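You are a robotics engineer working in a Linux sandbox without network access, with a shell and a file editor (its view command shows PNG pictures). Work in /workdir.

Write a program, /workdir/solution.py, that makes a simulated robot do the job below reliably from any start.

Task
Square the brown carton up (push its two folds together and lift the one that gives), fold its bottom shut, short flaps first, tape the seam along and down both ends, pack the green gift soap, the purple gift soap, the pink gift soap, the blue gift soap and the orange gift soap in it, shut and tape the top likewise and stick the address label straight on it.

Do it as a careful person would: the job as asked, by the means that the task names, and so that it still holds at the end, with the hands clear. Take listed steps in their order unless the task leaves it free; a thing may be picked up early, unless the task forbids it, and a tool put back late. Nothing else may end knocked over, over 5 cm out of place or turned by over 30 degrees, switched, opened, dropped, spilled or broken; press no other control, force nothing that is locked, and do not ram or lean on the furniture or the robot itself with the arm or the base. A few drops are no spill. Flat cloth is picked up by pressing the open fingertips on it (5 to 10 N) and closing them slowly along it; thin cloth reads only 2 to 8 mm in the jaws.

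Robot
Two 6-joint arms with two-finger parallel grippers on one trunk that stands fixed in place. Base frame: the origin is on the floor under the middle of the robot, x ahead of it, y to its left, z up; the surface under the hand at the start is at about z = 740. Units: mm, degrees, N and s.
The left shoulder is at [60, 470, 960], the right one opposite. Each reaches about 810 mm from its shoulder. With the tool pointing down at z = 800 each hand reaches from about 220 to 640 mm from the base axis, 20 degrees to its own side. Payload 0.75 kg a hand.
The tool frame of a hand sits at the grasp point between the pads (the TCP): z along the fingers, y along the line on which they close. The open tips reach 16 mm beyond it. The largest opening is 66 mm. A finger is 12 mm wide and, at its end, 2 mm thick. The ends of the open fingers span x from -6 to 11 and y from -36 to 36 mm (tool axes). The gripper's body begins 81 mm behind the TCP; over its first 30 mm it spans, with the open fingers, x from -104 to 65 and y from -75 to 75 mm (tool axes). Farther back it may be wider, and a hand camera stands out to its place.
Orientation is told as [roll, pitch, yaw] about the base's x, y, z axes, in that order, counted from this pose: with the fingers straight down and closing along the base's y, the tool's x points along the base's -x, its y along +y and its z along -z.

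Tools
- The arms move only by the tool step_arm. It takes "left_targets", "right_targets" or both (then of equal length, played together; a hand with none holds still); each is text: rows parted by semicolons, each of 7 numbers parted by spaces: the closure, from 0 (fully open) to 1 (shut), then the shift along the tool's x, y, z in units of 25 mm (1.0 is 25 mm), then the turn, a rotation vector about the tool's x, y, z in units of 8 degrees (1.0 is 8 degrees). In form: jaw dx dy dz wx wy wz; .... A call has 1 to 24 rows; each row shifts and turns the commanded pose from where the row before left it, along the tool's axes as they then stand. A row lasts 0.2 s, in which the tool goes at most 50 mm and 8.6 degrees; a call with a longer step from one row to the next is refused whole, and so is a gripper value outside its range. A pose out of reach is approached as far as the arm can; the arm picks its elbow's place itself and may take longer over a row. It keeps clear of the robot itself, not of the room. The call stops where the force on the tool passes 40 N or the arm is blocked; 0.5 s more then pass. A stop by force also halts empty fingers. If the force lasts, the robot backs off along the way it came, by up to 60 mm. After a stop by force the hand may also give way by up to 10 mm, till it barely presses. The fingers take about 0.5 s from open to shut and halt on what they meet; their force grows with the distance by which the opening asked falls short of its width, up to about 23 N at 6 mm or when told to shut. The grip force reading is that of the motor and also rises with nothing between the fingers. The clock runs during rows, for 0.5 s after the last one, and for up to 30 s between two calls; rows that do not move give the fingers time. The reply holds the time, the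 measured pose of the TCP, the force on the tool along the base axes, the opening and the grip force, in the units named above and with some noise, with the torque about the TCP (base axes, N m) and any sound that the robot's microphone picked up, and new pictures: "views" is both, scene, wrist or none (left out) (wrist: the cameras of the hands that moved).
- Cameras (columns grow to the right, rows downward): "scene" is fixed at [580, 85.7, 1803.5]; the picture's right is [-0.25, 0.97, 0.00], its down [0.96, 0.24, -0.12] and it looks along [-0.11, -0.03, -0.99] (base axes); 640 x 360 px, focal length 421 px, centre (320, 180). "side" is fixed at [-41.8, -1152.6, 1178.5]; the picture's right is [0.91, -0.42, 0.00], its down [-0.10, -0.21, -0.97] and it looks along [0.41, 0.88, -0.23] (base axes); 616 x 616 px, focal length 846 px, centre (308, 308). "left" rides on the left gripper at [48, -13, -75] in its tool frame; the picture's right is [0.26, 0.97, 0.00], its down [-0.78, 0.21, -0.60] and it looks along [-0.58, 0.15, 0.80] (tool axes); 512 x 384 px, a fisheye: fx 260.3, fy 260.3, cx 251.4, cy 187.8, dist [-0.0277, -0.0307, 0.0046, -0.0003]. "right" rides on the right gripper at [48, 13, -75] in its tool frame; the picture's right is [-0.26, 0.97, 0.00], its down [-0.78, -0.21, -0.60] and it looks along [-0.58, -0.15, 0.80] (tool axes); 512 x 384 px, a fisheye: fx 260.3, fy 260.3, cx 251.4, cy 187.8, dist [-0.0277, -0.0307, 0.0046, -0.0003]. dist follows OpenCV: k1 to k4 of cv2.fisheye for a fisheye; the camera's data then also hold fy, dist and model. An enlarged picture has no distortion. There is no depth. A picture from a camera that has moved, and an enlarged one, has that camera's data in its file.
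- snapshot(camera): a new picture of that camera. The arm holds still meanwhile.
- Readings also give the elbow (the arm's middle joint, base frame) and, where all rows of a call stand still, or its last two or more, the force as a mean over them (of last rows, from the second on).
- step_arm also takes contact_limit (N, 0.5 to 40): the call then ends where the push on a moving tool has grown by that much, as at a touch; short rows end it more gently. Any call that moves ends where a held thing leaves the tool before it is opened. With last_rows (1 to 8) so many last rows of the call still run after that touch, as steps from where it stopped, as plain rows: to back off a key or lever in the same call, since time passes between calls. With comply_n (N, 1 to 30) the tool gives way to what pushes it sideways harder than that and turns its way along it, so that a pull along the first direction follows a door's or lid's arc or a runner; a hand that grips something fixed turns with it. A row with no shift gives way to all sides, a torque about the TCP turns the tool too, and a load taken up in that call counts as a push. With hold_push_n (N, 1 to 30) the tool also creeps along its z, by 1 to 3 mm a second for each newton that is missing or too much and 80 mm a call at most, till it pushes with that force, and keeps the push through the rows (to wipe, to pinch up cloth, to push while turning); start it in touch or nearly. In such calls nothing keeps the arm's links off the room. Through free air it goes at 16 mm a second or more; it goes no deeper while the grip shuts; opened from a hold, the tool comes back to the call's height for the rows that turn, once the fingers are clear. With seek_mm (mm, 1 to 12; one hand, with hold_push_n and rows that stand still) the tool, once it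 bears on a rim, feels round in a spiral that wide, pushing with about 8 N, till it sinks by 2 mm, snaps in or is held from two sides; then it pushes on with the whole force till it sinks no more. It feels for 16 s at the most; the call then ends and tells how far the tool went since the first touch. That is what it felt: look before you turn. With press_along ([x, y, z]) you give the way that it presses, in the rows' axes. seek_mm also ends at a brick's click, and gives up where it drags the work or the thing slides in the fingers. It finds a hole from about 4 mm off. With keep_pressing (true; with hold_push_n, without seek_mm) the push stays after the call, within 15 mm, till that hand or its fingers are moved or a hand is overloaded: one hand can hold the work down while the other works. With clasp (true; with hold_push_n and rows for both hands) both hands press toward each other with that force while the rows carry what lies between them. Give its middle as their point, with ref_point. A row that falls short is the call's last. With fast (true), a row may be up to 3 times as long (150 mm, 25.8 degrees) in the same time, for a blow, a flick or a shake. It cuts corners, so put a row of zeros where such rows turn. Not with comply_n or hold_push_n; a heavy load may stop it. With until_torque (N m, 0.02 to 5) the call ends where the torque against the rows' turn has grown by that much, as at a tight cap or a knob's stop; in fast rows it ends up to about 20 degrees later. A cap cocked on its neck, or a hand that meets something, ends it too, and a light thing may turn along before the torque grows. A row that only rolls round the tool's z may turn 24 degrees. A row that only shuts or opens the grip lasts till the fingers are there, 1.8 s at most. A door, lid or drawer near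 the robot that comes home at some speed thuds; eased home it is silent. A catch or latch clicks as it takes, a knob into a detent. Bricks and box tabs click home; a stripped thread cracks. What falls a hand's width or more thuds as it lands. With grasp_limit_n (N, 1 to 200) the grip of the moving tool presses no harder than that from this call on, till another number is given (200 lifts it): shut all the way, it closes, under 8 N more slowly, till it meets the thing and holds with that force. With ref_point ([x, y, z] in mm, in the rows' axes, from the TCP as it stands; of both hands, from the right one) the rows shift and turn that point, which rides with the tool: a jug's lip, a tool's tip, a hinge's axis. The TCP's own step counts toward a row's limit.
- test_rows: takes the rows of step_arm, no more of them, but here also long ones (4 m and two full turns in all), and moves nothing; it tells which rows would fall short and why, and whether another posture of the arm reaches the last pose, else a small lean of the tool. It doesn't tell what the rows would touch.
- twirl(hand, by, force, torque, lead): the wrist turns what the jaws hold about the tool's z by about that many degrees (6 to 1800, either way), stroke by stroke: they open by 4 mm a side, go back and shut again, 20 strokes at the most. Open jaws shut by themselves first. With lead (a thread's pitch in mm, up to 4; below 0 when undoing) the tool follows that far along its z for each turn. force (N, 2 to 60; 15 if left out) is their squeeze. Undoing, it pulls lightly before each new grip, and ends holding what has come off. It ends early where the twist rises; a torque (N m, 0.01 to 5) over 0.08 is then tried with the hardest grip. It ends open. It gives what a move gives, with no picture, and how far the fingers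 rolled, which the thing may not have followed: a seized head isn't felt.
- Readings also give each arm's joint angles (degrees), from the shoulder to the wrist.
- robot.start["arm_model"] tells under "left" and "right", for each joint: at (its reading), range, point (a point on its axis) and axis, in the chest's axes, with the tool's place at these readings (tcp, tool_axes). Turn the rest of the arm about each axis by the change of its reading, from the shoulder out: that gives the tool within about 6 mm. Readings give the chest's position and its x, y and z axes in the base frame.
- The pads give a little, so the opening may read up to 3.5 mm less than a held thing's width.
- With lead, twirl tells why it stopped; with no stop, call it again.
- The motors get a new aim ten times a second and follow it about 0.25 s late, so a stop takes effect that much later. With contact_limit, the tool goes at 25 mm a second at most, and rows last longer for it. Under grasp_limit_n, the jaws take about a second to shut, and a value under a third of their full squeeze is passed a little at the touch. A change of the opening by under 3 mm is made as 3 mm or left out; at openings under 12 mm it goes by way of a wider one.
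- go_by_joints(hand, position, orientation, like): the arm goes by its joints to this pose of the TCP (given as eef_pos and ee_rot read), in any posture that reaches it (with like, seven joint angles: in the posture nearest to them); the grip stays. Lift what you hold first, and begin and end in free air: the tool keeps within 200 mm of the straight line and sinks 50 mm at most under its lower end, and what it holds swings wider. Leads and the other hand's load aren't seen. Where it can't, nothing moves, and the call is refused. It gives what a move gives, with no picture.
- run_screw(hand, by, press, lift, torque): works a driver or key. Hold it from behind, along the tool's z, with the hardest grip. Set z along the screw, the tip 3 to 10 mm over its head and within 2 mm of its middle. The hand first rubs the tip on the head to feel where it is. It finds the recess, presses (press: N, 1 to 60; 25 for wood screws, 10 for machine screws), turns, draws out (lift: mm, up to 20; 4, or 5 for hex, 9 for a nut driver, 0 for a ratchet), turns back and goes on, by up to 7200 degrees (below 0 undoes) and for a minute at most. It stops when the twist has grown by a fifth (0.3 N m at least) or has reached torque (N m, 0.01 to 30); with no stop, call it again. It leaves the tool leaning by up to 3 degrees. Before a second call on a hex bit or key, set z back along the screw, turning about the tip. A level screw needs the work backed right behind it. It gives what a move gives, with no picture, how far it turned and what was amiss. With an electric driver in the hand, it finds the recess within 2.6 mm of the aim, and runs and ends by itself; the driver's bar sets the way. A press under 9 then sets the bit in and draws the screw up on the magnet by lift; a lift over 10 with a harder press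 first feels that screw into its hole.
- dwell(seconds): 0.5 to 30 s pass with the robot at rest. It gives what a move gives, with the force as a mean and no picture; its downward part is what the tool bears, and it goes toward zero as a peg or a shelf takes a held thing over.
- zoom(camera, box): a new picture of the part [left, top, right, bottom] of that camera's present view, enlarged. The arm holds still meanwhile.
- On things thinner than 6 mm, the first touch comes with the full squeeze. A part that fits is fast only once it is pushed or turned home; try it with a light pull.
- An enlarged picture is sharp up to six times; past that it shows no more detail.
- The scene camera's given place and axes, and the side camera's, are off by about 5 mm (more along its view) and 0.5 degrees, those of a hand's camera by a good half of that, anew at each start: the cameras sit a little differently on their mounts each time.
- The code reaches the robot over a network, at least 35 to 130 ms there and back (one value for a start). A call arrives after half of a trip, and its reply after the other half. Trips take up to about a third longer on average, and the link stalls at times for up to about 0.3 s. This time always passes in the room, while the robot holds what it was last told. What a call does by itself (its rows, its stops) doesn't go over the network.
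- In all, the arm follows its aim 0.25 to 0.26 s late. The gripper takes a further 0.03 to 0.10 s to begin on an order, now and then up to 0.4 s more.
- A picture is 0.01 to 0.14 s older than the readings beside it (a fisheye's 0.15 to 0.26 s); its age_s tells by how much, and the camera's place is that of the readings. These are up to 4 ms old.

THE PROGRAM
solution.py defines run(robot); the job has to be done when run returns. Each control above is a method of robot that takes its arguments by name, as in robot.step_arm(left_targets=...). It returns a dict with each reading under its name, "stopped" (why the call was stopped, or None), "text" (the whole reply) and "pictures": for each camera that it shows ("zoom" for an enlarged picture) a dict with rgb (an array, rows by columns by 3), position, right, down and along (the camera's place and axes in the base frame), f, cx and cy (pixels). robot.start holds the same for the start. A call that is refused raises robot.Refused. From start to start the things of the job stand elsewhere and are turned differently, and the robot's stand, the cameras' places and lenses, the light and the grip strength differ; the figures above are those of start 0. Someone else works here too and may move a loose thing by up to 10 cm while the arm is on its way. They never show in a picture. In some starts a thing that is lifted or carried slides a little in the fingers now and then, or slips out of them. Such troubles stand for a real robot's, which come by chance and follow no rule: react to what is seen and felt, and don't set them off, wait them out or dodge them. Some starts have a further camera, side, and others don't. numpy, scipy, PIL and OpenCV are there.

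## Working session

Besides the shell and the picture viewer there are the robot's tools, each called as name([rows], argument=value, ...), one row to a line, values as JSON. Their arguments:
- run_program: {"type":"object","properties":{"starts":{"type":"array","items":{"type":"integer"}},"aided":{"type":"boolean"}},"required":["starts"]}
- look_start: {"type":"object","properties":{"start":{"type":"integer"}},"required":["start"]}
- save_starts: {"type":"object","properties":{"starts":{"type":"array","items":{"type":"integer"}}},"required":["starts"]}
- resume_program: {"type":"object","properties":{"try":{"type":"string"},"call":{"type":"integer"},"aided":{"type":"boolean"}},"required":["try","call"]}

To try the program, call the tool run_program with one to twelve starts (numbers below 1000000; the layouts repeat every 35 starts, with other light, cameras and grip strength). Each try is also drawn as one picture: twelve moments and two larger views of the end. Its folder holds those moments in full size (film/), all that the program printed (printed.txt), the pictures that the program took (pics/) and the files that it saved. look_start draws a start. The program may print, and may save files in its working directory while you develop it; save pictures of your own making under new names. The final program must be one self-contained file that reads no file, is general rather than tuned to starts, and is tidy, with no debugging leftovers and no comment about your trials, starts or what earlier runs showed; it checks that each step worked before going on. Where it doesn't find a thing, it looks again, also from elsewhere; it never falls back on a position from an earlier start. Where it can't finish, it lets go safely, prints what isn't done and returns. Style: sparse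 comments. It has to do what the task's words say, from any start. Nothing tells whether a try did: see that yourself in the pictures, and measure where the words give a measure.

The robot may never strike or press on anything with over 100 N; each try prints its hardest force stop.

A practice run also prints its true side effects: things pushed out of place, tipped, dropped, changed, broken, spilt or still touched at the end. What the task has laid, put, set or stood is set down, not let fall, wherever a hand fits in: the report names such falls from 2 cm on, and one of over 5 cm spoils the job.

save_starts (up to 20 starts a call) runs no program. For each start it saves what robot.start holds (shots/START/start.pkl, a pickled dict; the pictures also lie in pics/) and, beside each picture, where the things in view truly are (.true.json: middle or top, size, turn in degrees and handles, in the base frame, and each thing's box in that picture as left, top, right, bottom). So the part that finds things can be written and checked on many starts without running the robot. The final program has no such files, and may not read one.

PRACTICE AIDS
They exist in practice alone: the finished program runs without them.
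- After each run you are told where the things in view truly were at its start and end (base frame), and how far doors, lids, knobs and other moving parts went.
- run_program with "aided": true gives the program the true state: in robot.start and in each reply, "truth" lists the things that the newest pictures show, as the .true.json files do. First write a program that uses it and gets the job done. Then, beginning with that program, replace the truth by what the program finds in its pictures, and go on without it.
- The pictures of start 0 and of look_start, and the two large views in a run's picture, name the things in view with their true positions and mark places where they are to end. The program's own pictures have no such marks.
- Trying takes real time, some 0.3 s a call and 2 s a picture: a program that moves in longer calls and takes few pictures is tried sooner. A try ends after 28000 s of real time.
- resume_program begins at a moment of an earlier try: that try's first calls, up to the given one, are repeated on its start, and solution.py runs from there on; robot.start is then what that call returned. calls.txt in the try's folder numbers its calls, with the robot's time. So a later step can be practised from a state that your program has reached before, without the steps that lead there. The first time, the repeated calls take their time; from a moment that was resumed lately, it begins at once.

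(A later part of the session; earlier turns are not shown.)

```bash
cd /workdir && cat mk3.sh dev/log.py dev/over.py dev/ed.py dev/tl.sh dev/tr.sh dev/all.sh; ls dev runs | head -200
```

```text
#!/bin/bash
# mk3.sh 'args of drive'
cd /workdir; cat f/*.py dev/over.py dev/log.py $2 > solution.py; printf "\ndef run(robot): drive(robot,$1)\n" >> solution.py; python3 -m py_compile solution.py

# ---- development logging
import io as _io, sys as _sys
def fresh(k,age=1): t=Dev.truth.get(k); return t if t and Dev.n-t['n']<age else None
def true_middle():
    for a,b in (('brown carton','back wall'),('left wall','right wall')):
        if fresh(a,4) and fresh(b,4):
            p,q=vec(*Dev.truth[a]['centre']),vec(*Dev.truth[b]['centre']); return (p+q)/2,p-q,a[0]
    return None,None,None
def hinges():
    K=('right wall','right bottom flap','left bottom flap','front bottom flap','back bottom flap','right top flap','left top flap','front top flap','back top flap')
    v=[f"{Dev.truth[k]['now']:.0f}" if fresh(k,4) else '?' for k in K]; return f"w{v[0]} b[{' '.join(v[1:5])}] t[{' '.join(v[5:])}]"
def say(*a): print(f'#{Dev.n}',*a)
_look=Job.look
def look(s,*expected,**k):
    Dev.tag='look '+Dev.step; e=expected[0] if expected else s.carton; Dev.meta=dict(stance=e.stance,state=e.state,freedom=k,error=s.eye.error)
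    c=_look(s,*expected,**k); m,d,w=true_middle(); Dev.meta=None; Dev.tag=Dev.step; err=''
    if m is not None:
        Dev.off=m-c.middle; err=f'true-est {Dev.off}'
        if abs(d[2])<20 and norm(d)>100 and c.stance!=LYING: err+=f' {wrap(bearing(d)-c.angle,90):.0f}'
    say('look',c.stance[:6],c.state.round().astype(int),'moved',(c.state-e.state)[:3].round().astype(int),err,hinges()); return c
Job.look=look
def peek(job,point,span):
    "a picture for me only"
    side=job.rig.robot_pictures.get('side')
    if side is None: return job.eye.zoom(point,span)
    p=Picture(side); h=min(span*p.scale(point)/2,308); m=np.clip(p.pixel(point),h,616-h); job.rig.call('zoom',camera='side',box=[int(v) for v in (*m-h,*m+h)])
def true_gun(arm):
    g=fresh('red tape gun')
    if not g: return None,None
    hp=vec(*g['handles'][0]); d=vec(*g['centre'])-hp; G0=arm.rot@Dev.held.axes
    def f(r):
        G=turn(r)@G0; return np.r_[G@vec(93.5,17.5,0)-d,2*(acos(G[2,2])-g['tilt']),.03*r]
    G=turn(least_squares(f,ZERO+.01).x)@G0
    return hp+G@vec(232.5,-33,0),G
_move=Arm.move
def move(s,*w,**k):
    _move(s,*w,**k)
    if Dev.zs is not None: Dev.zs.append('%.1f/%.0f'%(s.at[2]-740,Dev.r[s.name+'_force'][2]))
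    if _sys._getframe(1).f_code.co_name=='lift_fold' and k.get('speed')==40: Dev.lift.append('%.0f/%.1f/%.0f,%.0f'%(s.rig.left.force[2],s.rig.left.at[2]-740,s.lag[1],s.lag[2]))
    if Dev.gun and norm(s.tip)>100:
        j=Dev.job; b=j.carton; peek(j,s.at+UP*40,380); X,G=true_gun(s); f=lambda v:vec(v@b.u,v@b.n,v[2])
        say('gun goal',f(s.goal.at-b.top).round(),'read',f(s.at-b.top).round(),'F%.0f g%.1f'%(norm(s.row.push),s.gap),*(() if X is None else ('true',f(X-Dev.off*vec(1,1,0)-b.top).round(),'tool',((X-Dev.off*vec(1,1,0)-s.at)@s.rot).round(),'tilt %.0f lean %.0f swing %.0f'%(atan(-f(G[:,0])[0],-G[2,0]),acos(G[2,2])-90,wrap(bearing(G[:,2])-b.angle+180)))))
Arm.move=move
_feel=Arm.feel
def feel(s,*a,**k):
    Dev.zs=[]
    try: x=_feel(s,*a,**k); return x
    finally: say('felt',s.name,' '.join(Dev.zs)); Dev.zs=None
Dev.zs=None
Arm.feel=feel
_grip=Arm.grip
def grip(s,jaw,*a,**k):
    _grip(s,jaw,*a,**k)
    if jaw==1: say('gap',s.gap,'N',Dev.r[s.name+'_finger_force'],'lag',s.lag)
Arm.grip=grip
_follow=Rig.follow
def follow(s,ways,**k):
    n=Dev.n; _follow(s,ways,**k); b=s.carton; f=lambda v:vec(v@b.u,v@b.n,v[2]).round()
    if Dev.peek: peek(Dev.job,b.top+UP*30,420)
    say('followed',Dev.n-n,*[f'{a.name[0]} at {f(a.at-b.top)} lag {f(a.lag)} push {f(a.row.push)}' for a in ways],*([hinges()] if Dev.peek else []))
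Rig.follow=follow
def traced(name):
    f=getattr(Job,name)
    def g(s,*a,**k):
        r=f(s,*a,**k); say('end',name,*[f'{x.name[0]}z{x.at[2]:.0f}' for x in s.rig.arms if x.busy]); return r
    setattr(Job,name,g)
for _n in 'pin hold_shut take_gun put_gun'.split(): traced(_n)
class _P(_pk.Pickler):
    def persistent_id(s,o):
        if o is Dev.robot: return 'robot'
        if isinstance(o,type) and globals().get(o.__name__) is o and o.__module__==Job.__module__: return o.__name__
class _U(_pk.Unpickler):
    def persistent_load(s,i): return Dev.robot if i=='robot' else globals()[i]
Dev.peek=False; Dev.step=''; Dev.gun=False; Dev.off=ZERO
def drive(robot,resume=None,last=99,peeks=False):
    "resume=(run folder, step index)"
    Dev.robot=robot; first=0; Dev.peek=peeks
    if resume:
        import glob
        first=resume[1]; Dev.n,Dev.off,job=_U(open(glob.glob(f"/workdir/runs/{resume[0]}_start{_os.getcwd().split('_start')[1]}/ck{first}.pkl")[0],'rb')).load()
        for a in job.rig.arms: a.read(robot.start)
        job.carton=job.rig.carton
    else:
        job=Job(robot); job.rig.robot_pictures=robot.start['pictures']
    Dev.job=job
    for i,(name,step) in list(enumerate(job.steps()))[first:last+1]:
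        _P(open(f'ck{i}.pkl','wb')).dump((Dev.n,Dev.off,job)); Dev.step=Dev.tag=name; say('==',i,name,f't{Dev.t:.0f} real{_tm.time()-Dev.t0:.0f}')
        def told():
            try: return step()
            except Trouble as e:
                say('TROUBLE',str(e)[:150],[f'{f.name}:{f.lineno}' for f in _tb.extract_tb(e.__traceback__)[1:5]],*[f'{a.name[0]}{a.at.round()} gap{a.gap}' for a in job.rig.arms])
                try: peek(job,job.carton.middle,600); job.eye.overview(); say(hinges())
                except Exception: pass
                raise
        try: job.attempt(told)
        except Exception as e:
            say('FAILED',repr(e),[f'{f.name}:{f.lineno}' for f in _tb.extract_tb(e.__traceback__)[1:6]])
            try: peek(job,job.carton.middle,600); job.eye.overview(); say(hinges())
            except Exception: pass
            return
        if i==0: say('zero',job.left.zero,job.right.zero,'bounds',round(job.edge),round(job.right_bound),round(job.left_bound),job.rig.card,'n',len(job.eye.sights))
    say('DONE',f't{Dev.t:.0f} real{_tm.time()-Dev.t0:.0f}')


_refined=refined
def refined(picture,thing,shape,*a,**k):
    r=_refined(picture,thing,shape,*a,**k)
    if picture.place[2]<1300 and len(a)==2 and a[0]>10: say('glance',None if r is None else ((r.middle-thing.middle)[:2].round(),round(r.angle-thing.angle)))
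    return r
_tp=taped_part
def taped_part(*a): r=_tp(*a); say('taped %.2f'%r); return r
_rt=Job.run_tape
def run_tape(s,gun,ends): _rt(s,gun,ends); say('ends',ends)
Job.run_tape=run_tape
_fl=find_label
def find_label(picture,near,*a):
    r=_fl(picture,near,*a); say('label',r and ((r.middle-near)[:2].round(),round(r.angle-(a[1] if len(a)>1 else 0),1))); return r

_lf=Job.lift_fold
def lift_fold_(s,f):
    Dev.lift=['dip%.0f %.0f/%.1f'%(acos(s.left.rot[2,2])-90,s.left.force[2],s.left.at[2]-740)]
    try: _lf(s,f)
    finally: say('lift',*Dev.lift)
Job.lift_fold=lift_fold_

_bel=Gun.believe
def believe(s,st): Dev.held=s; _bel(s,st)
Gun.believe=believe
def gun_line(g):
    s,b=g.arm,g.box; X,G=true_gun(s); f=lambda v:vec(v@b.u,v@b.n,v[2])
    out=['goal',f(s.goal.at-b.top).round(),'read',f(s.at-b.top).round(),'F%.0f g%.1f'%(norm(s.row.push),s.gap)]
    if X is not None: out+=['true',f(X-Dev.off*vec(1,1,0)-b.top).round(),Rotation.from_matrix(s.rot.T@G@GUN_IN_HAND.T).as_euler('yzx',True).round(),'tls %.0f %.0f %.0f'%(atan(-f(G[:,0])[0],-G[2,0]),acos(G[2,2])-90,wrap(bearing(G[:,2])-b.angle+180))]
    return out
_see=Gun.see
def see(s,face):
    Dev.meta=dict(q=s.arm.q,zero=s.arm.zero,error=s.eye.error,box=s.box.state,off=Dev.off,prior=s.state); Dev.tag='gun'; Dev.score=0
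    try: r=_see(s,face)
    finally: Dev.meta=None; Dev.tag=Dev.step
    say('see',face,s.state.round(),'%.2f'%Dev.score,*gun_line(s)); return r
Gun.see=see
_fit=Edges.fit
def fit_(s,*a): r=_fit(s,*a); Dev.score=r[1]; return r
Edges.fit=fit_
_st=Gun.stroke
def stroke(s,*a):
    k=len(s.sounds); r=_st(s,*a); n=s.sounds[k:].count('rip'); peek(Dev.job,s.arm.at+UP*40,380); say('stroke',a,r,n,*gun_line(s)); return r
Gun.stroke=stroke
# ---- development overlay (not part of the final program)
import pickle as _pk, os as _os, json as _js, time as _tm, traceback as _tb
np.set_printoptions(precision=1, suppress=True, linewidth=170)
class Dev:
    r=None; n=0; truth={}; t=0; t0=_tm.time(); tag=''; meta=None
_LOG=open('log.txt','w',buffering=1); import builtins as _bi
def print(*a): _bi.print(*a,file=_LOG)
_call=Rig.call
def _logged(self,tool,**k):
    Dev.n+=1; f=getattr(self.robot,tool)
    class P:
        Refused=self.robot.Refused
        def __getattr__(s,name):
            def g(**kw):
                r=f(**kw); Dev.t=r.get('time_s',Dev.t); Dev.r=r if 'left_force' in r else Dev.r
                for t in r.get('truth',None) or []: Dev.truth[t['name'].replace('brown carton ','')]=dict(t,t=Dev.t,n=Dev.n)
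                for cam,p in (r.get('pictures') or {}).items():
                    _os.makedirs('shot',exist_ok=True)
                    _pk.dump(dict({a:b for a,b in p.items() if a!='rgb'},png=cv2.imencode('.png',p['rgb'][...,::-1])[1],camera=kw.get('camera'),truth=r.get('truth'),tag=Dev.tag,meta=Dev.meta),open(f'shot/{Dev.n:04d}.pkl','wb'))
                for ln in r['text'].split('\n'):
                    if tool not in ('zoom','snapshot','test_rows') and ln.strip() and not ln.startswith(('time_s','left_','right_','chest ','stopped in','left joints allow','right joints allow')): print(f'#{Dev.n} NOTE',ln[:150])
                if r['stopped']: print(f'#{Dev.n} STOP',r['stopped'][:80])
                for h in ('left','right'):
                    if tool=='step_arm' and h+'_targets' in kw and (r['stopped'] or norm(r[h+'_force'])>27): print(f'#{Dev.n} FORCE',h[0],round(norm(r[h+'_force'])),np.round(r[h+'_force']),np.delete(r[h+'_joint angles'],2).round(),[f'{f.name}' for f in _tb.extract_stack()[-12:-3] if f.name not in ('g','move','play','call','told','attempt','drive','run','<lambda>','_logged')][-3:])
                return r
            return g
    robot=self.robot; self.robot=P()
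    try: return _call(self,tool,**k)
    finally: self.robot=robot
Rig.call=_logged
import os; os.chdir('/workdir')
def sub(f,a,b,n=1):
    if '/' not in f: f=[ 'f/'+x for x in sorted(os.listdir('f')) if x.startswith(f) and x.endswith('.py')][0]
    s=open(f).read(); assert s.count(a)>=1,(f,a)
    assert n!=1 or s.count(a)==1,('many',f,a)
    open(f,'w').write(s.replace(a,b))
def cut(f,a,b,new):
    "replace from a up to (not including) b"
    f=[ 'f/'+x for x in sorted(os.listdir('f')) if x.startswith(f) and x.endswith('.py')][0]
    s=open(f).read(); i=s.index(a); j=s.index(b,i+1) if b else len(s); open(f,'w').write(s[:i]+new+s[j:])
#!/bin/bash
# tl.sh run start from-step [lines] : compact log
grep -A${4:-400} "== $3 " /workdir/runs/$1_start$2/log.txt | sed 's/np.float64//g; s/array//g; s/\. / /g; s/\.\]/]/g; s/\[ */[/g; s/  */ /g; s/gun goal/G/; s/NOTE heard://; s/ lean / /; s/ swing / /; s/ read / /; s/out of reach, approached as far as the arm can//' | cut -c1-150
#!/bin/bash
# tr.sh run : troubles and endings
for d in /workdir/runs/$1_start*; do echo "--- ${d##*_}"; grep -E "TROUBLE|FAILED|DONE|STOP|taped|ends|label|Error" $d/log.txt | grep -v "== " | cut -c1-${2:-190} | sed 's/np.float64//g; s/array//g' | awk '{k=$2 $3 $4 $5 $6; if(c[k]++<2)print}'; done
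#!/bin/bash
cd /workdir/dev; export OMP_NUM_THREADS=1
python3 dry2.py $(seq 0 17) > /tmp/d1.txt 2>&1 & python3 dry2.py $(seq 18 34) > /tmp/d2.txt 2>&1; wait; cat /tmp/d1.txt /tmp/d2.txt | cut -c1-260
dev:
all.sh
bounds.pkl
ck.py
cl
design.py
dry1.py
dry2.py
dry_extra.py
ed.py
fake.py
film.py
fit1.py
lay.py
ld.py
log.py
mv.py
one.py
over.py
probe.py
rectm.py
show.py
t_D.py
t_box.py
t_deck.py
t_dip.py
t_far.py
t_gl.py
t_gl2.py
t_gun.py
t_gun2.py
t_gun3.py
t_lab.py
t_last.py
t_last2.py
t_look.py
t_q.py
t_q5.py
t_sc.py
t_sc2.py
t_seam.py
t_seat.py
t_snd.py
t_so.py
t_sq.py
t_tail.py
t_tail2.py
t_tp.py
t_wall.py
tips.py
tips2.py
tips3.py
tl.py
tl.sh
tr.sh
v1.py
v2.py
v3.py
v4.py
v5.py
v6.py
v7.py
x1.py
x2.py
x3.py
x4.py
x5.py
x6.py
x7.py

runs:
003_start9
004_start0
004_start5
005_start3
006_start3
007_start3
008_start3
009_start3
010_start3
010_start41
011_start3
012_start3
013_start3
014_start3
015_start3
016_start3
017_start3
018_start20
019_start20
020_start20
021_start20
022_start20
022_start3
022_start8
023_start20
024_start20
025_start20
026_start20
027_start20
028_start20
029_start20
030_start20
031_start20
032_start20
033_start20
034_start20
035_start20
036_start20
037_start20
038_start20
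039_start20
040_start20
041_start20
042_start20
043_start20
044_start20
045_start20
046_start20
047_start20
048_start20
049_start20
050_start20
051_start20
052_start20
053_start20
054_start20
055_start20
056_start20
057_start20
058_start20
059_start20
060_start20
061_start20
062_start20
063_start20
064_start20
065_start20
066_start20
067_start20
068_start20
069_start20
070_start20
071_start20
072_start20
073_start20
074_start20
075_start20
076_start20
077_start20
078_start20
079_start20
080_start20
081_start20
082_start20
083_start20
084_start20
085_start20
086_start20
087_start20
088_start20
089_start20
090_start20
091_start20
092_start20
093_start20
094_start20
095_start20
096_start20
097_start20
098_start20
099_start20
100_start20
101_start20
102_start20
103_start20
104_start13
104_start22
104_start30
104_start5
105_start13
105_start2
105_start22
105_start30
105_start5
105_start9
106_start0
106_start1
106_start10
106_start18
106_start2
106_start24
106_start27
106_start28
106_start31
106_start32
106_start33
106_start6
107_start13
107_start20
```

```bash
cd /workdir && grep -h -o "as far as the arm can[^\n]\{0,300\}" runs/128_*/log.txt | head -20; grep -h "out of reach" runs/12[468]_*/log.txt | cut -c1-400 | head -30
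```

```text
as far as the arm can: row 4 (row 4: the arm ca
as far as the arm can: row 12 (row 12: joi
as far as the arm can: row 4 (row 4: the arm would meet the robot's body; short by 4.0 mm a
as far as the arm can: row 1 (row 1: the arm would meet the robot's body; short by 17.0 mm a
as far as the arm can: row 4 (row 4: the arm ca
as far as the arm can: row 3 (row 3: the arm ca
as far as the arm can: row 16 (row 16: joi
as far as the arm can: row 1 (row 1: the arm would meet the robot's body; short by 7.0 mm a
as far as the arm can: row 2 (row 2: the arm would meet the robot's body; short by 8.0 mm a
as far as the arm can: row 4 (row 4: the arm would meet the robot's body; short by 4.0 mm a
#996 NOTE right hand out of reach, approached as far as the arm can: row 1 (row 1: the arm would meet the robot's body; short by 16.0 mm and 0.0 degrees)
#146 NOTE left hand out of reach, approached as far as the arm can: row 5 (row 5: the arm would meet the robot's body; short by 8.0 mm and 0.0 degrees)
#147 NOTE left hand out of reach, approached as far as the arm can: row 1 (row 1: the arm would meet the robot's body; short by 4.0 mm and 0.0 degrees)
#231 NOTE left hand out of reach, approached as far as the arm can: row 1 (row 1: the arm would meet the robot's body; short by 4.0 mm and 1.0 degrees)
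#242 NOTE left hand out of reach, approached as far as the arm can: row 1 (row 1: the arm would meet the robot's body; short by 3.0 mm and 1.0 degrees)
#374 NOTE left hand out of reach, approached as far as the arm can: row 6 (row 6: the arm would meet the robot's body; short by 15.0 mm and 0.0 degrees)
#89 NOTE left hand out of reach, approached as far as the arm can: row 1 (row 1: the arm would meet the robot's body; short by 4.0 mm and 1.0 degrees)
#138 NOTE left hand out of reach, approached as far as the arm can: row 5 (row 5: the arm would meet the robot's body; short by 8.0 mm and 0.0 degrees)
#945 NOTE right hand out of reach, approached as far as the arm can: row 8 (row 8: the arm would meet the robot's body; short by 4.0 mm and 1.0 degrees)
#948 NOTE right hand out of reach, approached as far as the arm can: row 1 (row 1: the arm would meet the robot's body; short by 14.0 mm and 0.0 degrees)
#97 NOTE left hand out of reach, approached as far as the arm can: row 1 (row 1: the arm would meet the robot's body; short by 9.0 mm and 1.0 degrees)
#109 NOTE left hand out of reach, approached as far as the arm can: row 1 (row 1: the arm would meet the robot's body; short by 4.0 mm and 0.0 degrees)
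#172 NOTE left hand out of reach, approached as far as the arm can: row 6 (row 6: the arm would meet the robot's body; short by 4.0 mm and 0.0 degrees)
#559 NOTE right hand out of reach, approached as far as the arm can: row 4 (row 4: the arm can't take that pose from this posture; short by 3.0 mm and 2.0 degre
#556 NOTE right hand out of reach, approached as far as the arm can: row 12 (row 12: joint 4 at its end (1 is at the shoulder); short by 22.0 mm and 3.0 degrees
#868 NOTE right hand out of reach, approached as far as the arm can: row 4 (row 4: the arm would meet the robot's body; short by 4.0 mm and 1.0 degrees)
#871 NOTE right hand out of reach, approached as far as the arm can: row 1 (row 1: the arm would meet the robot's body; short by 17.0 mm and 0.0 degrees)
#887 NOTE right hand out of reach, approached as far as the arm can: row 4 (row 4: the arm can't take that pose from this posture; short by 7.0 mm and 3.0 degre
#814 NOTE right hand out of reach, approached as far as the arm can: row 3 (row 3: the arm can't take that pose from this posture; short by 5.0 mm and 3.0 degre
#596 NOTE right hand out of reach, approached as far as the arm can: row 16 (row 16: joint 4 at its end (1 is at the shoulder); short by 21.0 mm and 3.0 degrees
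#195 NOTE left hand out of reach, approached as far as the arm can: row 1 (row 1: the arm would meet the robot's body; short by 7.0 mm and 1.0 degrees)
#293 NOTE left hand out of reach, approached as far as the arm can: row 2 (row 2: the arm would meet the robot's body; short by 8.0 mm and 0.0 degrees)
#334 NOTE left hand out of reach, approached as far as the arm can: row 4 (row 4: the arm would meet the robot's body; short by 4.0 mm and 1.0 degrees)
```

```bash
cd /workdir && ls runs/128_start39; grep -n "^55[5-9]\b" runs/128_start39/calls.txt | cut -c1-400; grep -n -B2 -A3 "out of reach" runs/128_start39/log.txt | cut -c1-250; grep -h -A1 "out of reach" runs/128_*/log.txt | grep -v "out of reach" | cut -c1-200 | head -20; cat dev/dry2.py dev/fake.py
```

```text
calls.txt
ck0.pkl
ck1.pkl
ck10.pkl
ck11.pkl
ck12.pkl
ck13.pkl
ck14.pkl
ck15.pkl
ck16.pkl
ck2.pkl
ck3.pkl
ck4.pkl
ck5.pkl
ck6.pkl
ck7.pkl
ck8.pkl
ck9.pkl
film
film.png
log.txt
pics
printed.txt
shot
solution.py
555:555 959.1 s step_arm
556:556 960.7 s step_arm
557:557 964.5 s step_arm
558:558 967.1 s dwell
559:559 968.7 s step_arm
93-#542 look standi [394 -36  57  91  -2  -1  -5 -31] moved [ 9 10  4] true-est [-0.1 -1.1 -1. ] 1 w89 b[90 ? 90 90] t[0 1 -27 -4]
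94-#542 == 15 fold the top t933 real1154
95:#559 NOTE right hand out of reach, approached as far as the arm can: row 4 (row 4: the arm can't take that pose from this posture; short by 3.0 mm and 2.0 degre
96-#566 look standi [393 -37  58  91  -2  -1 -20 -31] moved [-2 -1  1] true-est [-0.6 -1.  -1. ] 1 w89 b[? ? 90 90] t[0 1 -27 -18]
97-#598 followed 21 l at [ 71. -10.   6.] lag [  3.  -0. -16.] push [ -3.  -3. -16.] r at [-55. -12. -16.] lag [-1.  2.  2.] push [ 1.  0. -3.]
98-#604 followed 6 r at [-40. -10. -17.] lag [ 6.  0. -1.] push [ 3. -2. -1.]
#566 look standi [393 -37  58  91  -2  -1 -20 -31] moved [-2 -1  1] true-est [-0.6 -1.  -1. ] 1 w89 b[? ? 90 90] t[0 1 -27 -18]
--
#557 look standi [419 -37  56  90  -2   8 -18 -29] moved [0 3 1] true-est [ 2.1  4.9 -1. ] 1 w89 b[90 ? 90 90] t[0 1 -27 -15]
--
#868 NOTE stops so far: 1, the hardest at 40 N
--
#871 NOTE stops so far: 1, the hardest at 40 N
--
#894 look standi [426 -37  54  90  -3   0 -18 -29] moved [1 1 0] true-est [-4.  -0.4 -0.5] 0 w90 b[? ? ? 90] t[-0 0 -29 -17]
--
#821 look standi [393 -20  59  89  -1   0 -20 -32] moved [-1  0  0] true-est [-1.2  1.4 -1. ] -2 w91 b[? ? 90 90] t[1 1 -29 -18]
--
#598 look standi [ 416 -101   52   89   -4    1  -20  -26] moved [ 1 -1  1] true-est [ 4.1 -0.  -1. ] -1 w90 b[? ? ? 90] t[-2 1 -28 -17]
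--
#201 end pin lz745
--
#299 look lying [440  31   9  14   1   0   0   6] moved [1 4 1] true-est [-2.8 -5.3  0.3] w? b[1 0 -0 -0] t[? ? ? -0]
--
#334 end pin lz745
"kinematic dry run of the job over layouts: python3 dry2.py [-v] layouts..."
from ld import *
from lay import layout
from fake import Fake
import traceback,os
G=code(*sorted(f for f in os.listdir('/workdir/f') if f.endswith('.py'))); globals().update(G)
B=pickle.load(open('/workdir/dev/bounds.pkl','rb'))
def bounds(i):
    E,c,a=B[i]; lx=layout(i)['label'][0]
    if i in (9,16,17,21,34): E=min((208,258,308),key=lambda e:abs(lx-e-118)); c=(E+(355 if i==34 else 378),c[1],740)
    return E,Thing(vec(*c),a)
G['SAG'][:]=0; G['STICTION'][:]=0; G['STICTION_LOADED'][:]=0; G['STIFFNESS'][:]*=1e3
class Dry(Job):
    stage=''
    def look(s,expected=None,*_,**k):
        if expected is not None and not hasattr(s,'edge'): expected=Carton(LYING,s.L['c'],s.L['yaw']+90,2)
        s.carton=s.rig.carton=expected or s.carton; s.rig.tuck(); return s.carton
    def find_label(s,*a): return Thing(vec(*s.L['label'],824),s.L.get('lyaw',-90)+90)
    def find_gun(s): return Thing(s.label.at(0,109,-46),s.label.angle)
    def find_soaps(s): return {k:Thing(vec(*c,779),y) for k,(c,y) in s.L['soaps'].items()}
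Eye.survey=lambda s:None
G['refined']=lambda p,t,*a,**k:t; G['taped_part']=lambda *a:1; G['find_label']=lambda p,near,span,angle:Thing(near,angle)
def feel(s,reach,way=-UP): z=752 if s.side<0 else 741.5; s.move(To(level(s.at,z))); return s.at[2]
Arm.feel=feel
_read=Arm.read
def read(s,r):
    _read(s,r); s.gap=getattr(s.rig,'gap',s.gap)
Arm.read=read
GAPS=dict(take_soap=49,stand_up=3,take_gun=21,splay=3,drag=3,pack=49,take_label=.5)
def wrapstage(n):
    f=getattr(Job,n)
    def g(s,*a,**k):
        old=s.stage; s.stage=n; s.rig.gap=GAPS.get(n,getattr(s.rig,'gap',0)); r=f(s,*a,**k); s.stage=old; return r
    setattr(Dry,n,g)
ST='slide pin lift_fold stand_up fold_short_flaps fold_long_flaps hold_shut take_gun run_tape put_gun clasp splay pack drag hold_short_flaps fold_top take_label lay_label press_label'.split()
for n in ST:
    if hasattr(Job,n): wrapstage(n)
if os.path.exists('/workdir/dev/dry_extra.py'): exec(open('/workdir/dev/dry_extra.py').read())
GUNPTS=(GUN_FACES.reshape(-1,3)-GUN_GRIP)@GUN_IN_HAND.T
V='-v' in sys.argv; ids=[int(a) for a in sys.argv[1:] if a[0]!='-'] or range(35)
for i in ids:
    r=Fake(i,G); j=Dry(r); j.L=layout(i); G['find_bounds']=lambda *a:bounds(i); W={}
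    def watch(h,q):
        a=r.A[h]; p,R,(P,_)=a.forward(q); o=p+(np.vstack([HAND_OUTLINE,GUNPTS]) if j.stage in('run_tape','put_gun') and h=='right' and a.load>.3 else HAND_OUTLINE)@R.T; w=W.setdefault((j.stage,h[0]),[0,999,999,999,999])
        if j.stage==os.environ.get('DRAW'): TRACE.append(o)
        if os.environ.get('DECK')==j.stage and ((o[:,2]<839)&(o[:,0]<185)).any():
            k=np.argmin(np.where(o[:,2]<839,o[:,0],999)); print(h,o[k].round(),'tool',((o[k]-p)@R).round(),'tcp',p.round(),[f'{f.name}:{f.lineno}' for f in traceback.extract_stack()[-12:-4] if f.name not in ('g','move','play','call')])
        low=o[o[:,2]<839]; w[0]=max(w[0],norm(P[3]-P[0])); w[1]=min(w[1],margin(q)); w[2]=min(w[2],abs(q[4]))
        w[3]=min(w[3],low[:,0].min()-185 if len(low) else 999); w[4]=min(w[4],((o[:,2]-740)*.72-j.rig.card.ahead(o)+999*((o[:,1]<getattr(j,'right_bound',0)+5)|(o[:,1]>getattr(j,'right_bound',0)+490))).min())
    r.watch=watch; r.both=lambda:hands_apart(r,j.stage); msg=''
    try:
        for step in STEPS: step(j) if callable(step) else getattr(j,step)()
    except Trouble as t: msg=f'FAIL {j.stage}: {t}'+(traceback.format_exc() if V else '')
    bad=[f"{k[0][:12]}.{k[1]}:"+','.join(n+f'{v:.0f}' for n,v,b in zip(('w','m','s','deck','card'),w,(w[0]>564,w[1]<3,w[2]<6,w[3]<0,w[4]<5)) if b or V) for k,w in W.items() if V or w[0]>564 or w[1]<3 or w[2]<6 or w[3]<0 or w[4]<5]
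    print(i,f't{r.t:.0f}',('\n  ' if V else ' ').join(bad),'|',*[f'{k[0][:9]}.{k[1]}{v:.0f}' for k,v in LEAN.items() if v>4],'| near',*[f'{k[:11]}{v:.0f}' for k,v in NEAR.items() if v<30],msg); '-w' in sys.argv and print(*[(k,v) for k,v in WHERE.items() if NEAR[k]<30],sep='\n'); os.environ.get("K") and print({k:round(v) for k,v in NEAR.items() if k[:1]=="L" and v<110}); LEAN.clear(); NEAR.clear(); WHERE.clear()
    if TRACE:
        pic=Picture(r.start['pictures']['scene']); im=cv2.resize(pic.rgb,None,fx=2,fy=2); P=np.vstack(TRACE); TRACE.clear(); c=j.rig.card
        gap=(P[:,2]-740)*.72-c.ahead(P)
        for p in pic.pixel(P[gap<3]): cv2.circle(im,tuple((2*p).astype(int).tolist()),2,(255,0,0),-1)
        for p in pic.pixel(np.array([c.at(0,y) for y in range(-300,300,10)])): cv2.circle(im,tuple((2*p).astype(int).tolist()),1,(0,255,255),-1)
        m=(2*pic.pixel(c.at(-60,-100))).astype(int); im=im[max(m[1]-200,0):m[1]+200,max(m[0]-280,0):m[0]+280].copy(); cv2.putText(im,str(i),(4,16),0,.55,(255,255,0),2)
        globals().setdefault('IMS',[]).append(im); sheet(IMS,3)
"kinematic stand-in for the robot"
import pickle,numpy as np,json
from scipy.spatial.transform import Rotation as Rot
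R0=np.diag([-1.,1,-1])
class Fake:
    class Refused(Exception): pass
    def __init__(s,i,G):
        s.start=pickle.load(open(f'/workdir/shots/{i}/start.pkl','rb')); s.G=G; s.t=0; s.n=0; s.pics=0; s.i=i
        class Rg: robot=s
        s.A={h:G['Arm'](Rg,h) for h in ('left','right')}; s.q={h:a.q for h,a in s.A.items()}; s.jaw={h:0 for h in s.A}; s.watch=None
        for a in s.A.values(): a.tip=np.zeros(3)
    def reply(s,**k):
        s.n+=1; r=dict(stopped=None,text='',time_s=s.t,**k)
        for h,a in s.A.items():
            q=s.q[h]; q=q+s.G['SAG']*a.gravity(q); p,R,_=a.forward(q)
            r.update({h+'_force':[0,0,0],h+'_eef_pos':p,h+'_ee_rot':Rot.from_matrix(R@R0).as_euler('xyz',True),h+'_finger_gap':66*(1-s.jaw[h]),h+'_joint angles':np.insert(q,2,0)})
        return r
    def step_arm(s,**k):
        T={h:np.array([[float(v) for v in r.split()] for r in k[h+'_targets'].split(';')]) for h in s.A if h+'_targets' in k}; P={h:s.A[h].forward(s.q[h])[:2] for h in T}
        n=len(list(T.values())[0]); assert n<=24
        for i in range(n):
            for h in T:
                a=s.A[h]; r=T[h][i]; p,R=P[h]
                assert np.linalg.norm(r[1:4])*25<=50 and np.linalg.norm(r[4:])*8<=8.6,r
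                p=p+R@r[1:4]*25; R=R@Rot.from_rotvec(np.radians(r[4:]*8)).as_matrix(); s.q[h]=a.track([s.G['To'](p,R)],s.q[h])[0]; s.jaw[h]=r[0]; P[h]=p,R
                if s.watch: s.watch(h,s.q[h])
            s.both()
        s.t+=.2*n+.7; return s.reply()
    def go_by_joints(s,hand,position,orientation,like):
        s.q[hand]=np.delete(like,2); s.t+=1.5; return s.reply()
    def dwell(s,seconds): s.t+=seconds; return s.reply()
    def zoom(s,camera,box): s.pics+=1; return s.reply(pictures={'zoom':s.start['pictures'][camera]},truth=json.load(open(f'/workdir/shots/{s.i}/pics/000_scene.true.json'))['things']+json.load(open(f'/workdir/shots/{s.i}/pics/000_side.true.json'))['things'])
    def snapshot(s,camera): s.pics+=1; return s.reply(pictures={camera:s.start['pictures'][camera]})
    def test_rows(s,**k): return s.reply()
```

```bash
cd /workdir && dev/tl.sh 128 46 17 60; cat dev/show.py; cat dev/ck.py; cat dev/film.py
```

```text
#839 == 17 stick the label on t1424 real1997
#840 label (([0., -0]), (-2.6))
#841 NOTE stops so far: 1, the hardest at 40 N
#842 NOTE stops so far: 1, the hardest at 40 N
#844 NOTE stops so far: 1, the hardest at 40 N
#845 NOTE stops so far: 1, the hardest at 40 N
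#846 NOTE stops so far: 1, the hardest at 40 N
#847 NOTE stops so far: 1, the hardest at 40 N
#848 NOTE stops so far: 1, the hardest at 40 N
#849 NOTE stops so far: 1, the hardest at 40 N
#849 gap 2.0 N 22.8 lag [-0.4 0.9 -1.4]
#850 NOTE stops so far: 1, the hardest at 40 N
#851 NOTE stops so far: 1, the hardest at 40 N
#852 NOTE stops so far: 1, the hardest at 40 N
#853 NOTE stops so far: 1, the hardest at 40 N
#854 NOTE stops so far: 1, the hardest at 40 N
#855 NOTE stops so far: 1, the hardest at 40 N
#856 NOTE stops so far: 1, the hardest at 40 N
#857 NOTE stops so far: 1, the hardest at 40 N
#858 NOTE stops so far: 1, the hardest at 40 N
#860 NOTE stops so far: 1, the hardest at 40 N
#861 NOTE stops so far: 1, the hardest at 40 N
#862 NOTE stops so far: 1, the hardest at 40 N
#863 NOTE stops so far: 1, the hardest at 40 N
#864 NOTE stops so far: 1, the hardest at 40 N
#865 NOTE stops so far: 1, the hardest at 40 N
#866 NOTE stops so far: 1, the hardest at 40 N
#867 NOTE stops so far: 1, the hardest at 40 N
#868 NOTE right hand : row 4 (row 4: the arm would meet the robot's body; short by 4.0 mm and 1.0 degrees)
#868 NOTE stops so far: 1, the hardest at 40 N
#869 NOTE stops so far: 1, the hardest at 40 N
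#869 gap 0.0 N 23.2 lag [-13.9 -21.4 -3.9]
#870 NOTE stops so far: 1, the hardest at 40 N
#871 NOTE right hand : row 1 (row 1: the arm would meet the robot's body; short by 17.0 mm and 0.0 degrees)
#871 NOTE stops so far: 1, the hardest at 40 N
#872 NOTE stops so far: 1, the hardest at 40 N
#873 NOTE stops so far: 1, the hardest at 40 N
#874 NOTE stops so far: 1, the hardest at 40 N
#875 look standi [358 9 57 90 90 90 90 90] moved [0 1 0] true-est [-0.7 5.7 -1 ] 1 w89 b[? ? ? 90] t[90 90 90 90]
#876 label (([72., 65]), (-0.2))
#877 label (([72., 65]), (-0.2))
#878 NOTE stops so far: 1, the hardest at 40 N
#879 NOTE stops so far: 1, the hardest at 40 N
#880 NOTE stops so far: 1, the hardest at 40 N
#881 NOTE stops so far: 1, the hardest at 40 N
#882 NOTE stops so far: 1, the hardest at 40 N
#883 NOTE stops so far: 1, the hardest at 40 N
#884 NOTE stops so far: 1, the hardest at 40 N
#885 NOTE stops so far: 1, the hardest at 40 N
#886 NOTE stops so far: 1, the hardest at 40 N
#887 NOTE stops so far: 1, the hardest at 40 N
#888 NOTE stops so far: 1, the hardest at 40 N
#889 NOTE stops so far: 1, the hardest at 40 N
#890 NOTE stops so far: 1, the hardest at 40 N
#891 NOTE stops so far: 1, the hardest at 40 N
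#892 NOTE stops so far: 1, the hardest at 40 N
#893 NOTE stops so far: 1, the hardest at 40 N
#894 NOTE stops so far: 1, the hardest at 40 N
#895 look standi [332 -42 59 90 90 90 90 90] moved [-26 -50 2] true-est [-0.6 5 -1 ] 1 w? b[? 90 ? 90] t[90 90 90 90]
#896 label None
#897 label None
"show.py cols scale run:start:n,n,n ..."
from ld import *
cols,sc=int(sys.argv[1]),float(sys.argv[2]); ims=[]
for a in sys.argv[3:]:
    r,s,ns=a.split(':'); D=glob.glob(f'/workdir/runs/{r}_start{s}')[0]; have=sorted(int(f[-8:-4]) for f in glob.glob(D+'/shot/*.pkl'))
    for n in ns.split(','):
        for k in ([h for h in have if int(n.split('-')[0])<=h<=int(n.split('-')[1])] if '-' in n else [min(have,key=lambda h:abs(h-int(n)))]):
            d=shot(f'{D}/shot/{k:04d}.pkl'); im=d['rgb']; f=sc*640/im.shape[1] if im.shape[1]>im.shape[0] else sc*480/im.shape[0]; im=cv2.resize(im,None,fx=f,fy=f,interpolation=cv2.INTER_AREA); cv2.putText(im,f'{s}#{k}',(4,16),0,.55,(255,255,0),2); ims.append(im)
sheet(ims,cols)
from ld import *
import os
G=code(*sorted(f for f in os.listdir('/workdir/f') if f.endswith('.py'))); globals().update(G)
class U(pickle.Unpickler):
    def persistent_load(s,i): return None if i=='robot' else G[i]
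def ck(run,i): return U(open(f'/workdir/runs/{run}/ck{i}.pkl','rb')).load()
def hand_picture(job,d):
    arm=getattr(job,d['camera']); z=arm.zero; arm.zero=0*z; s=arm.side
    import json
    ax=np.array([d[k] for k in('right','down','along')],float)
    return ax
def truth(d): return {t['name'].replace('brown carton ',''):t for t in d['truth'] or []}
"film.py cols scale run:start:i,i [crop l,t,r,b]"
from ld import *
cols,sc=int(sys.argv[1]),float(sys.argv[2]); ims=[]
for a in sys.argv[3:]:
    r,s,ns,*c=a.split(':')
    for n in ns.split(','):
        f=glob.glob(f'/workdir/runs/{r}_start{s}/film/{int(n):02d}_*')[0]; im=cv2.imread(f)[...,::-1]; print(im.shape,end='')
        if c: l,t,rr,b=map(int,c[0].split(',')); im=im[t:b,l:rr]
        im=cv2.resize(im,None,fx=sc,fy=sc,interpolation=cv2.INTER_AREA if sc<1 else cv2.INTER_CUBIC); cv2.putText(im,s+' '+f.split('_')[-1][:-4],(4,16),0,.55,(255,255,0),2); ims.append(im)
sheet(ims,cols)
```

```bash
cd /workdir && sed -i "s/'stopped in','left joints allow'/'stopped in','stops so far','left joints allow'/" dev/over.py && sed -i 's#/log.txt | sed#/log.txt | grep -v "stops so far" | sed#' dev/tl.sh && dev/tl.sh 128 46 17 200 | tail -32; cd dev; python3 show.py 3 .7 128:46:859,875,876,895,896-960
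```

```text
#839 == 17 stick the label on t1424 real1997
#840 label (([0., -0]), (-2.6))
#849 gap 2.0 N 22.8 lag [-0.4 0.9 -1.4]
#868 NOTE right hand : row 4 (row 4: the arm would meet the robot's body; short by 4.0 mm and 1.0 degrees)
#869 gap 0.0 N 23.2 lag [-13.9 -21.4 -3.9]
#871 NOTE right hand : row 1 (row 1: the arm would meet the robot's body; short by 17.0 mm and 0.0 degrees)
#875 look standi [358 9 57 90 90 90 90 90] moved [0 1 0] true-est [-0.7 5.7 -1 ] 1 w89 b[? ? ? 90] t[90 90 90 90]
#876 label (([72., 65]), (-0.2))
#877 label (([72., 65]), (-0.2))
#895 look standi [332 -42 59 90 90 90 90 90] moved [-26 -50 2] true-est [-0.6 5 -1 ] 1 w? b[? 90 ? 90] t[90 90 90 90]
#896 label None
#897 label None
#901 label None
#901 TROUBLE the label was not found ['stick_label:1788', 'press_label:1851', 'find_label:1237', 'find:645'] l[208 628 1090] gap65.8 r[251 -696 1155] 
#903 w89 b[90 ? ? 90] t[90 90 90 90]
#905 look standi [332 -41 59 91 90 90 90 90] moved [0 0 0] w? b[? ? ? ?] t[? ? ? ?]
#906 label (([70., 67]), (0.0))
#907 label (([73., 65]), (-0.2))
#925 look standi [376 -51 71 91 90 90 90 90] moved [44 -10 12] true-est [-0.6 5.4 -1 ] 1 w? b[? 90 ? 90] t[90 90 90 90]
#926 label None
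#927 label None
#931 label (([10., -72]), (13.4))
#931 DONE t1635 real2423
```

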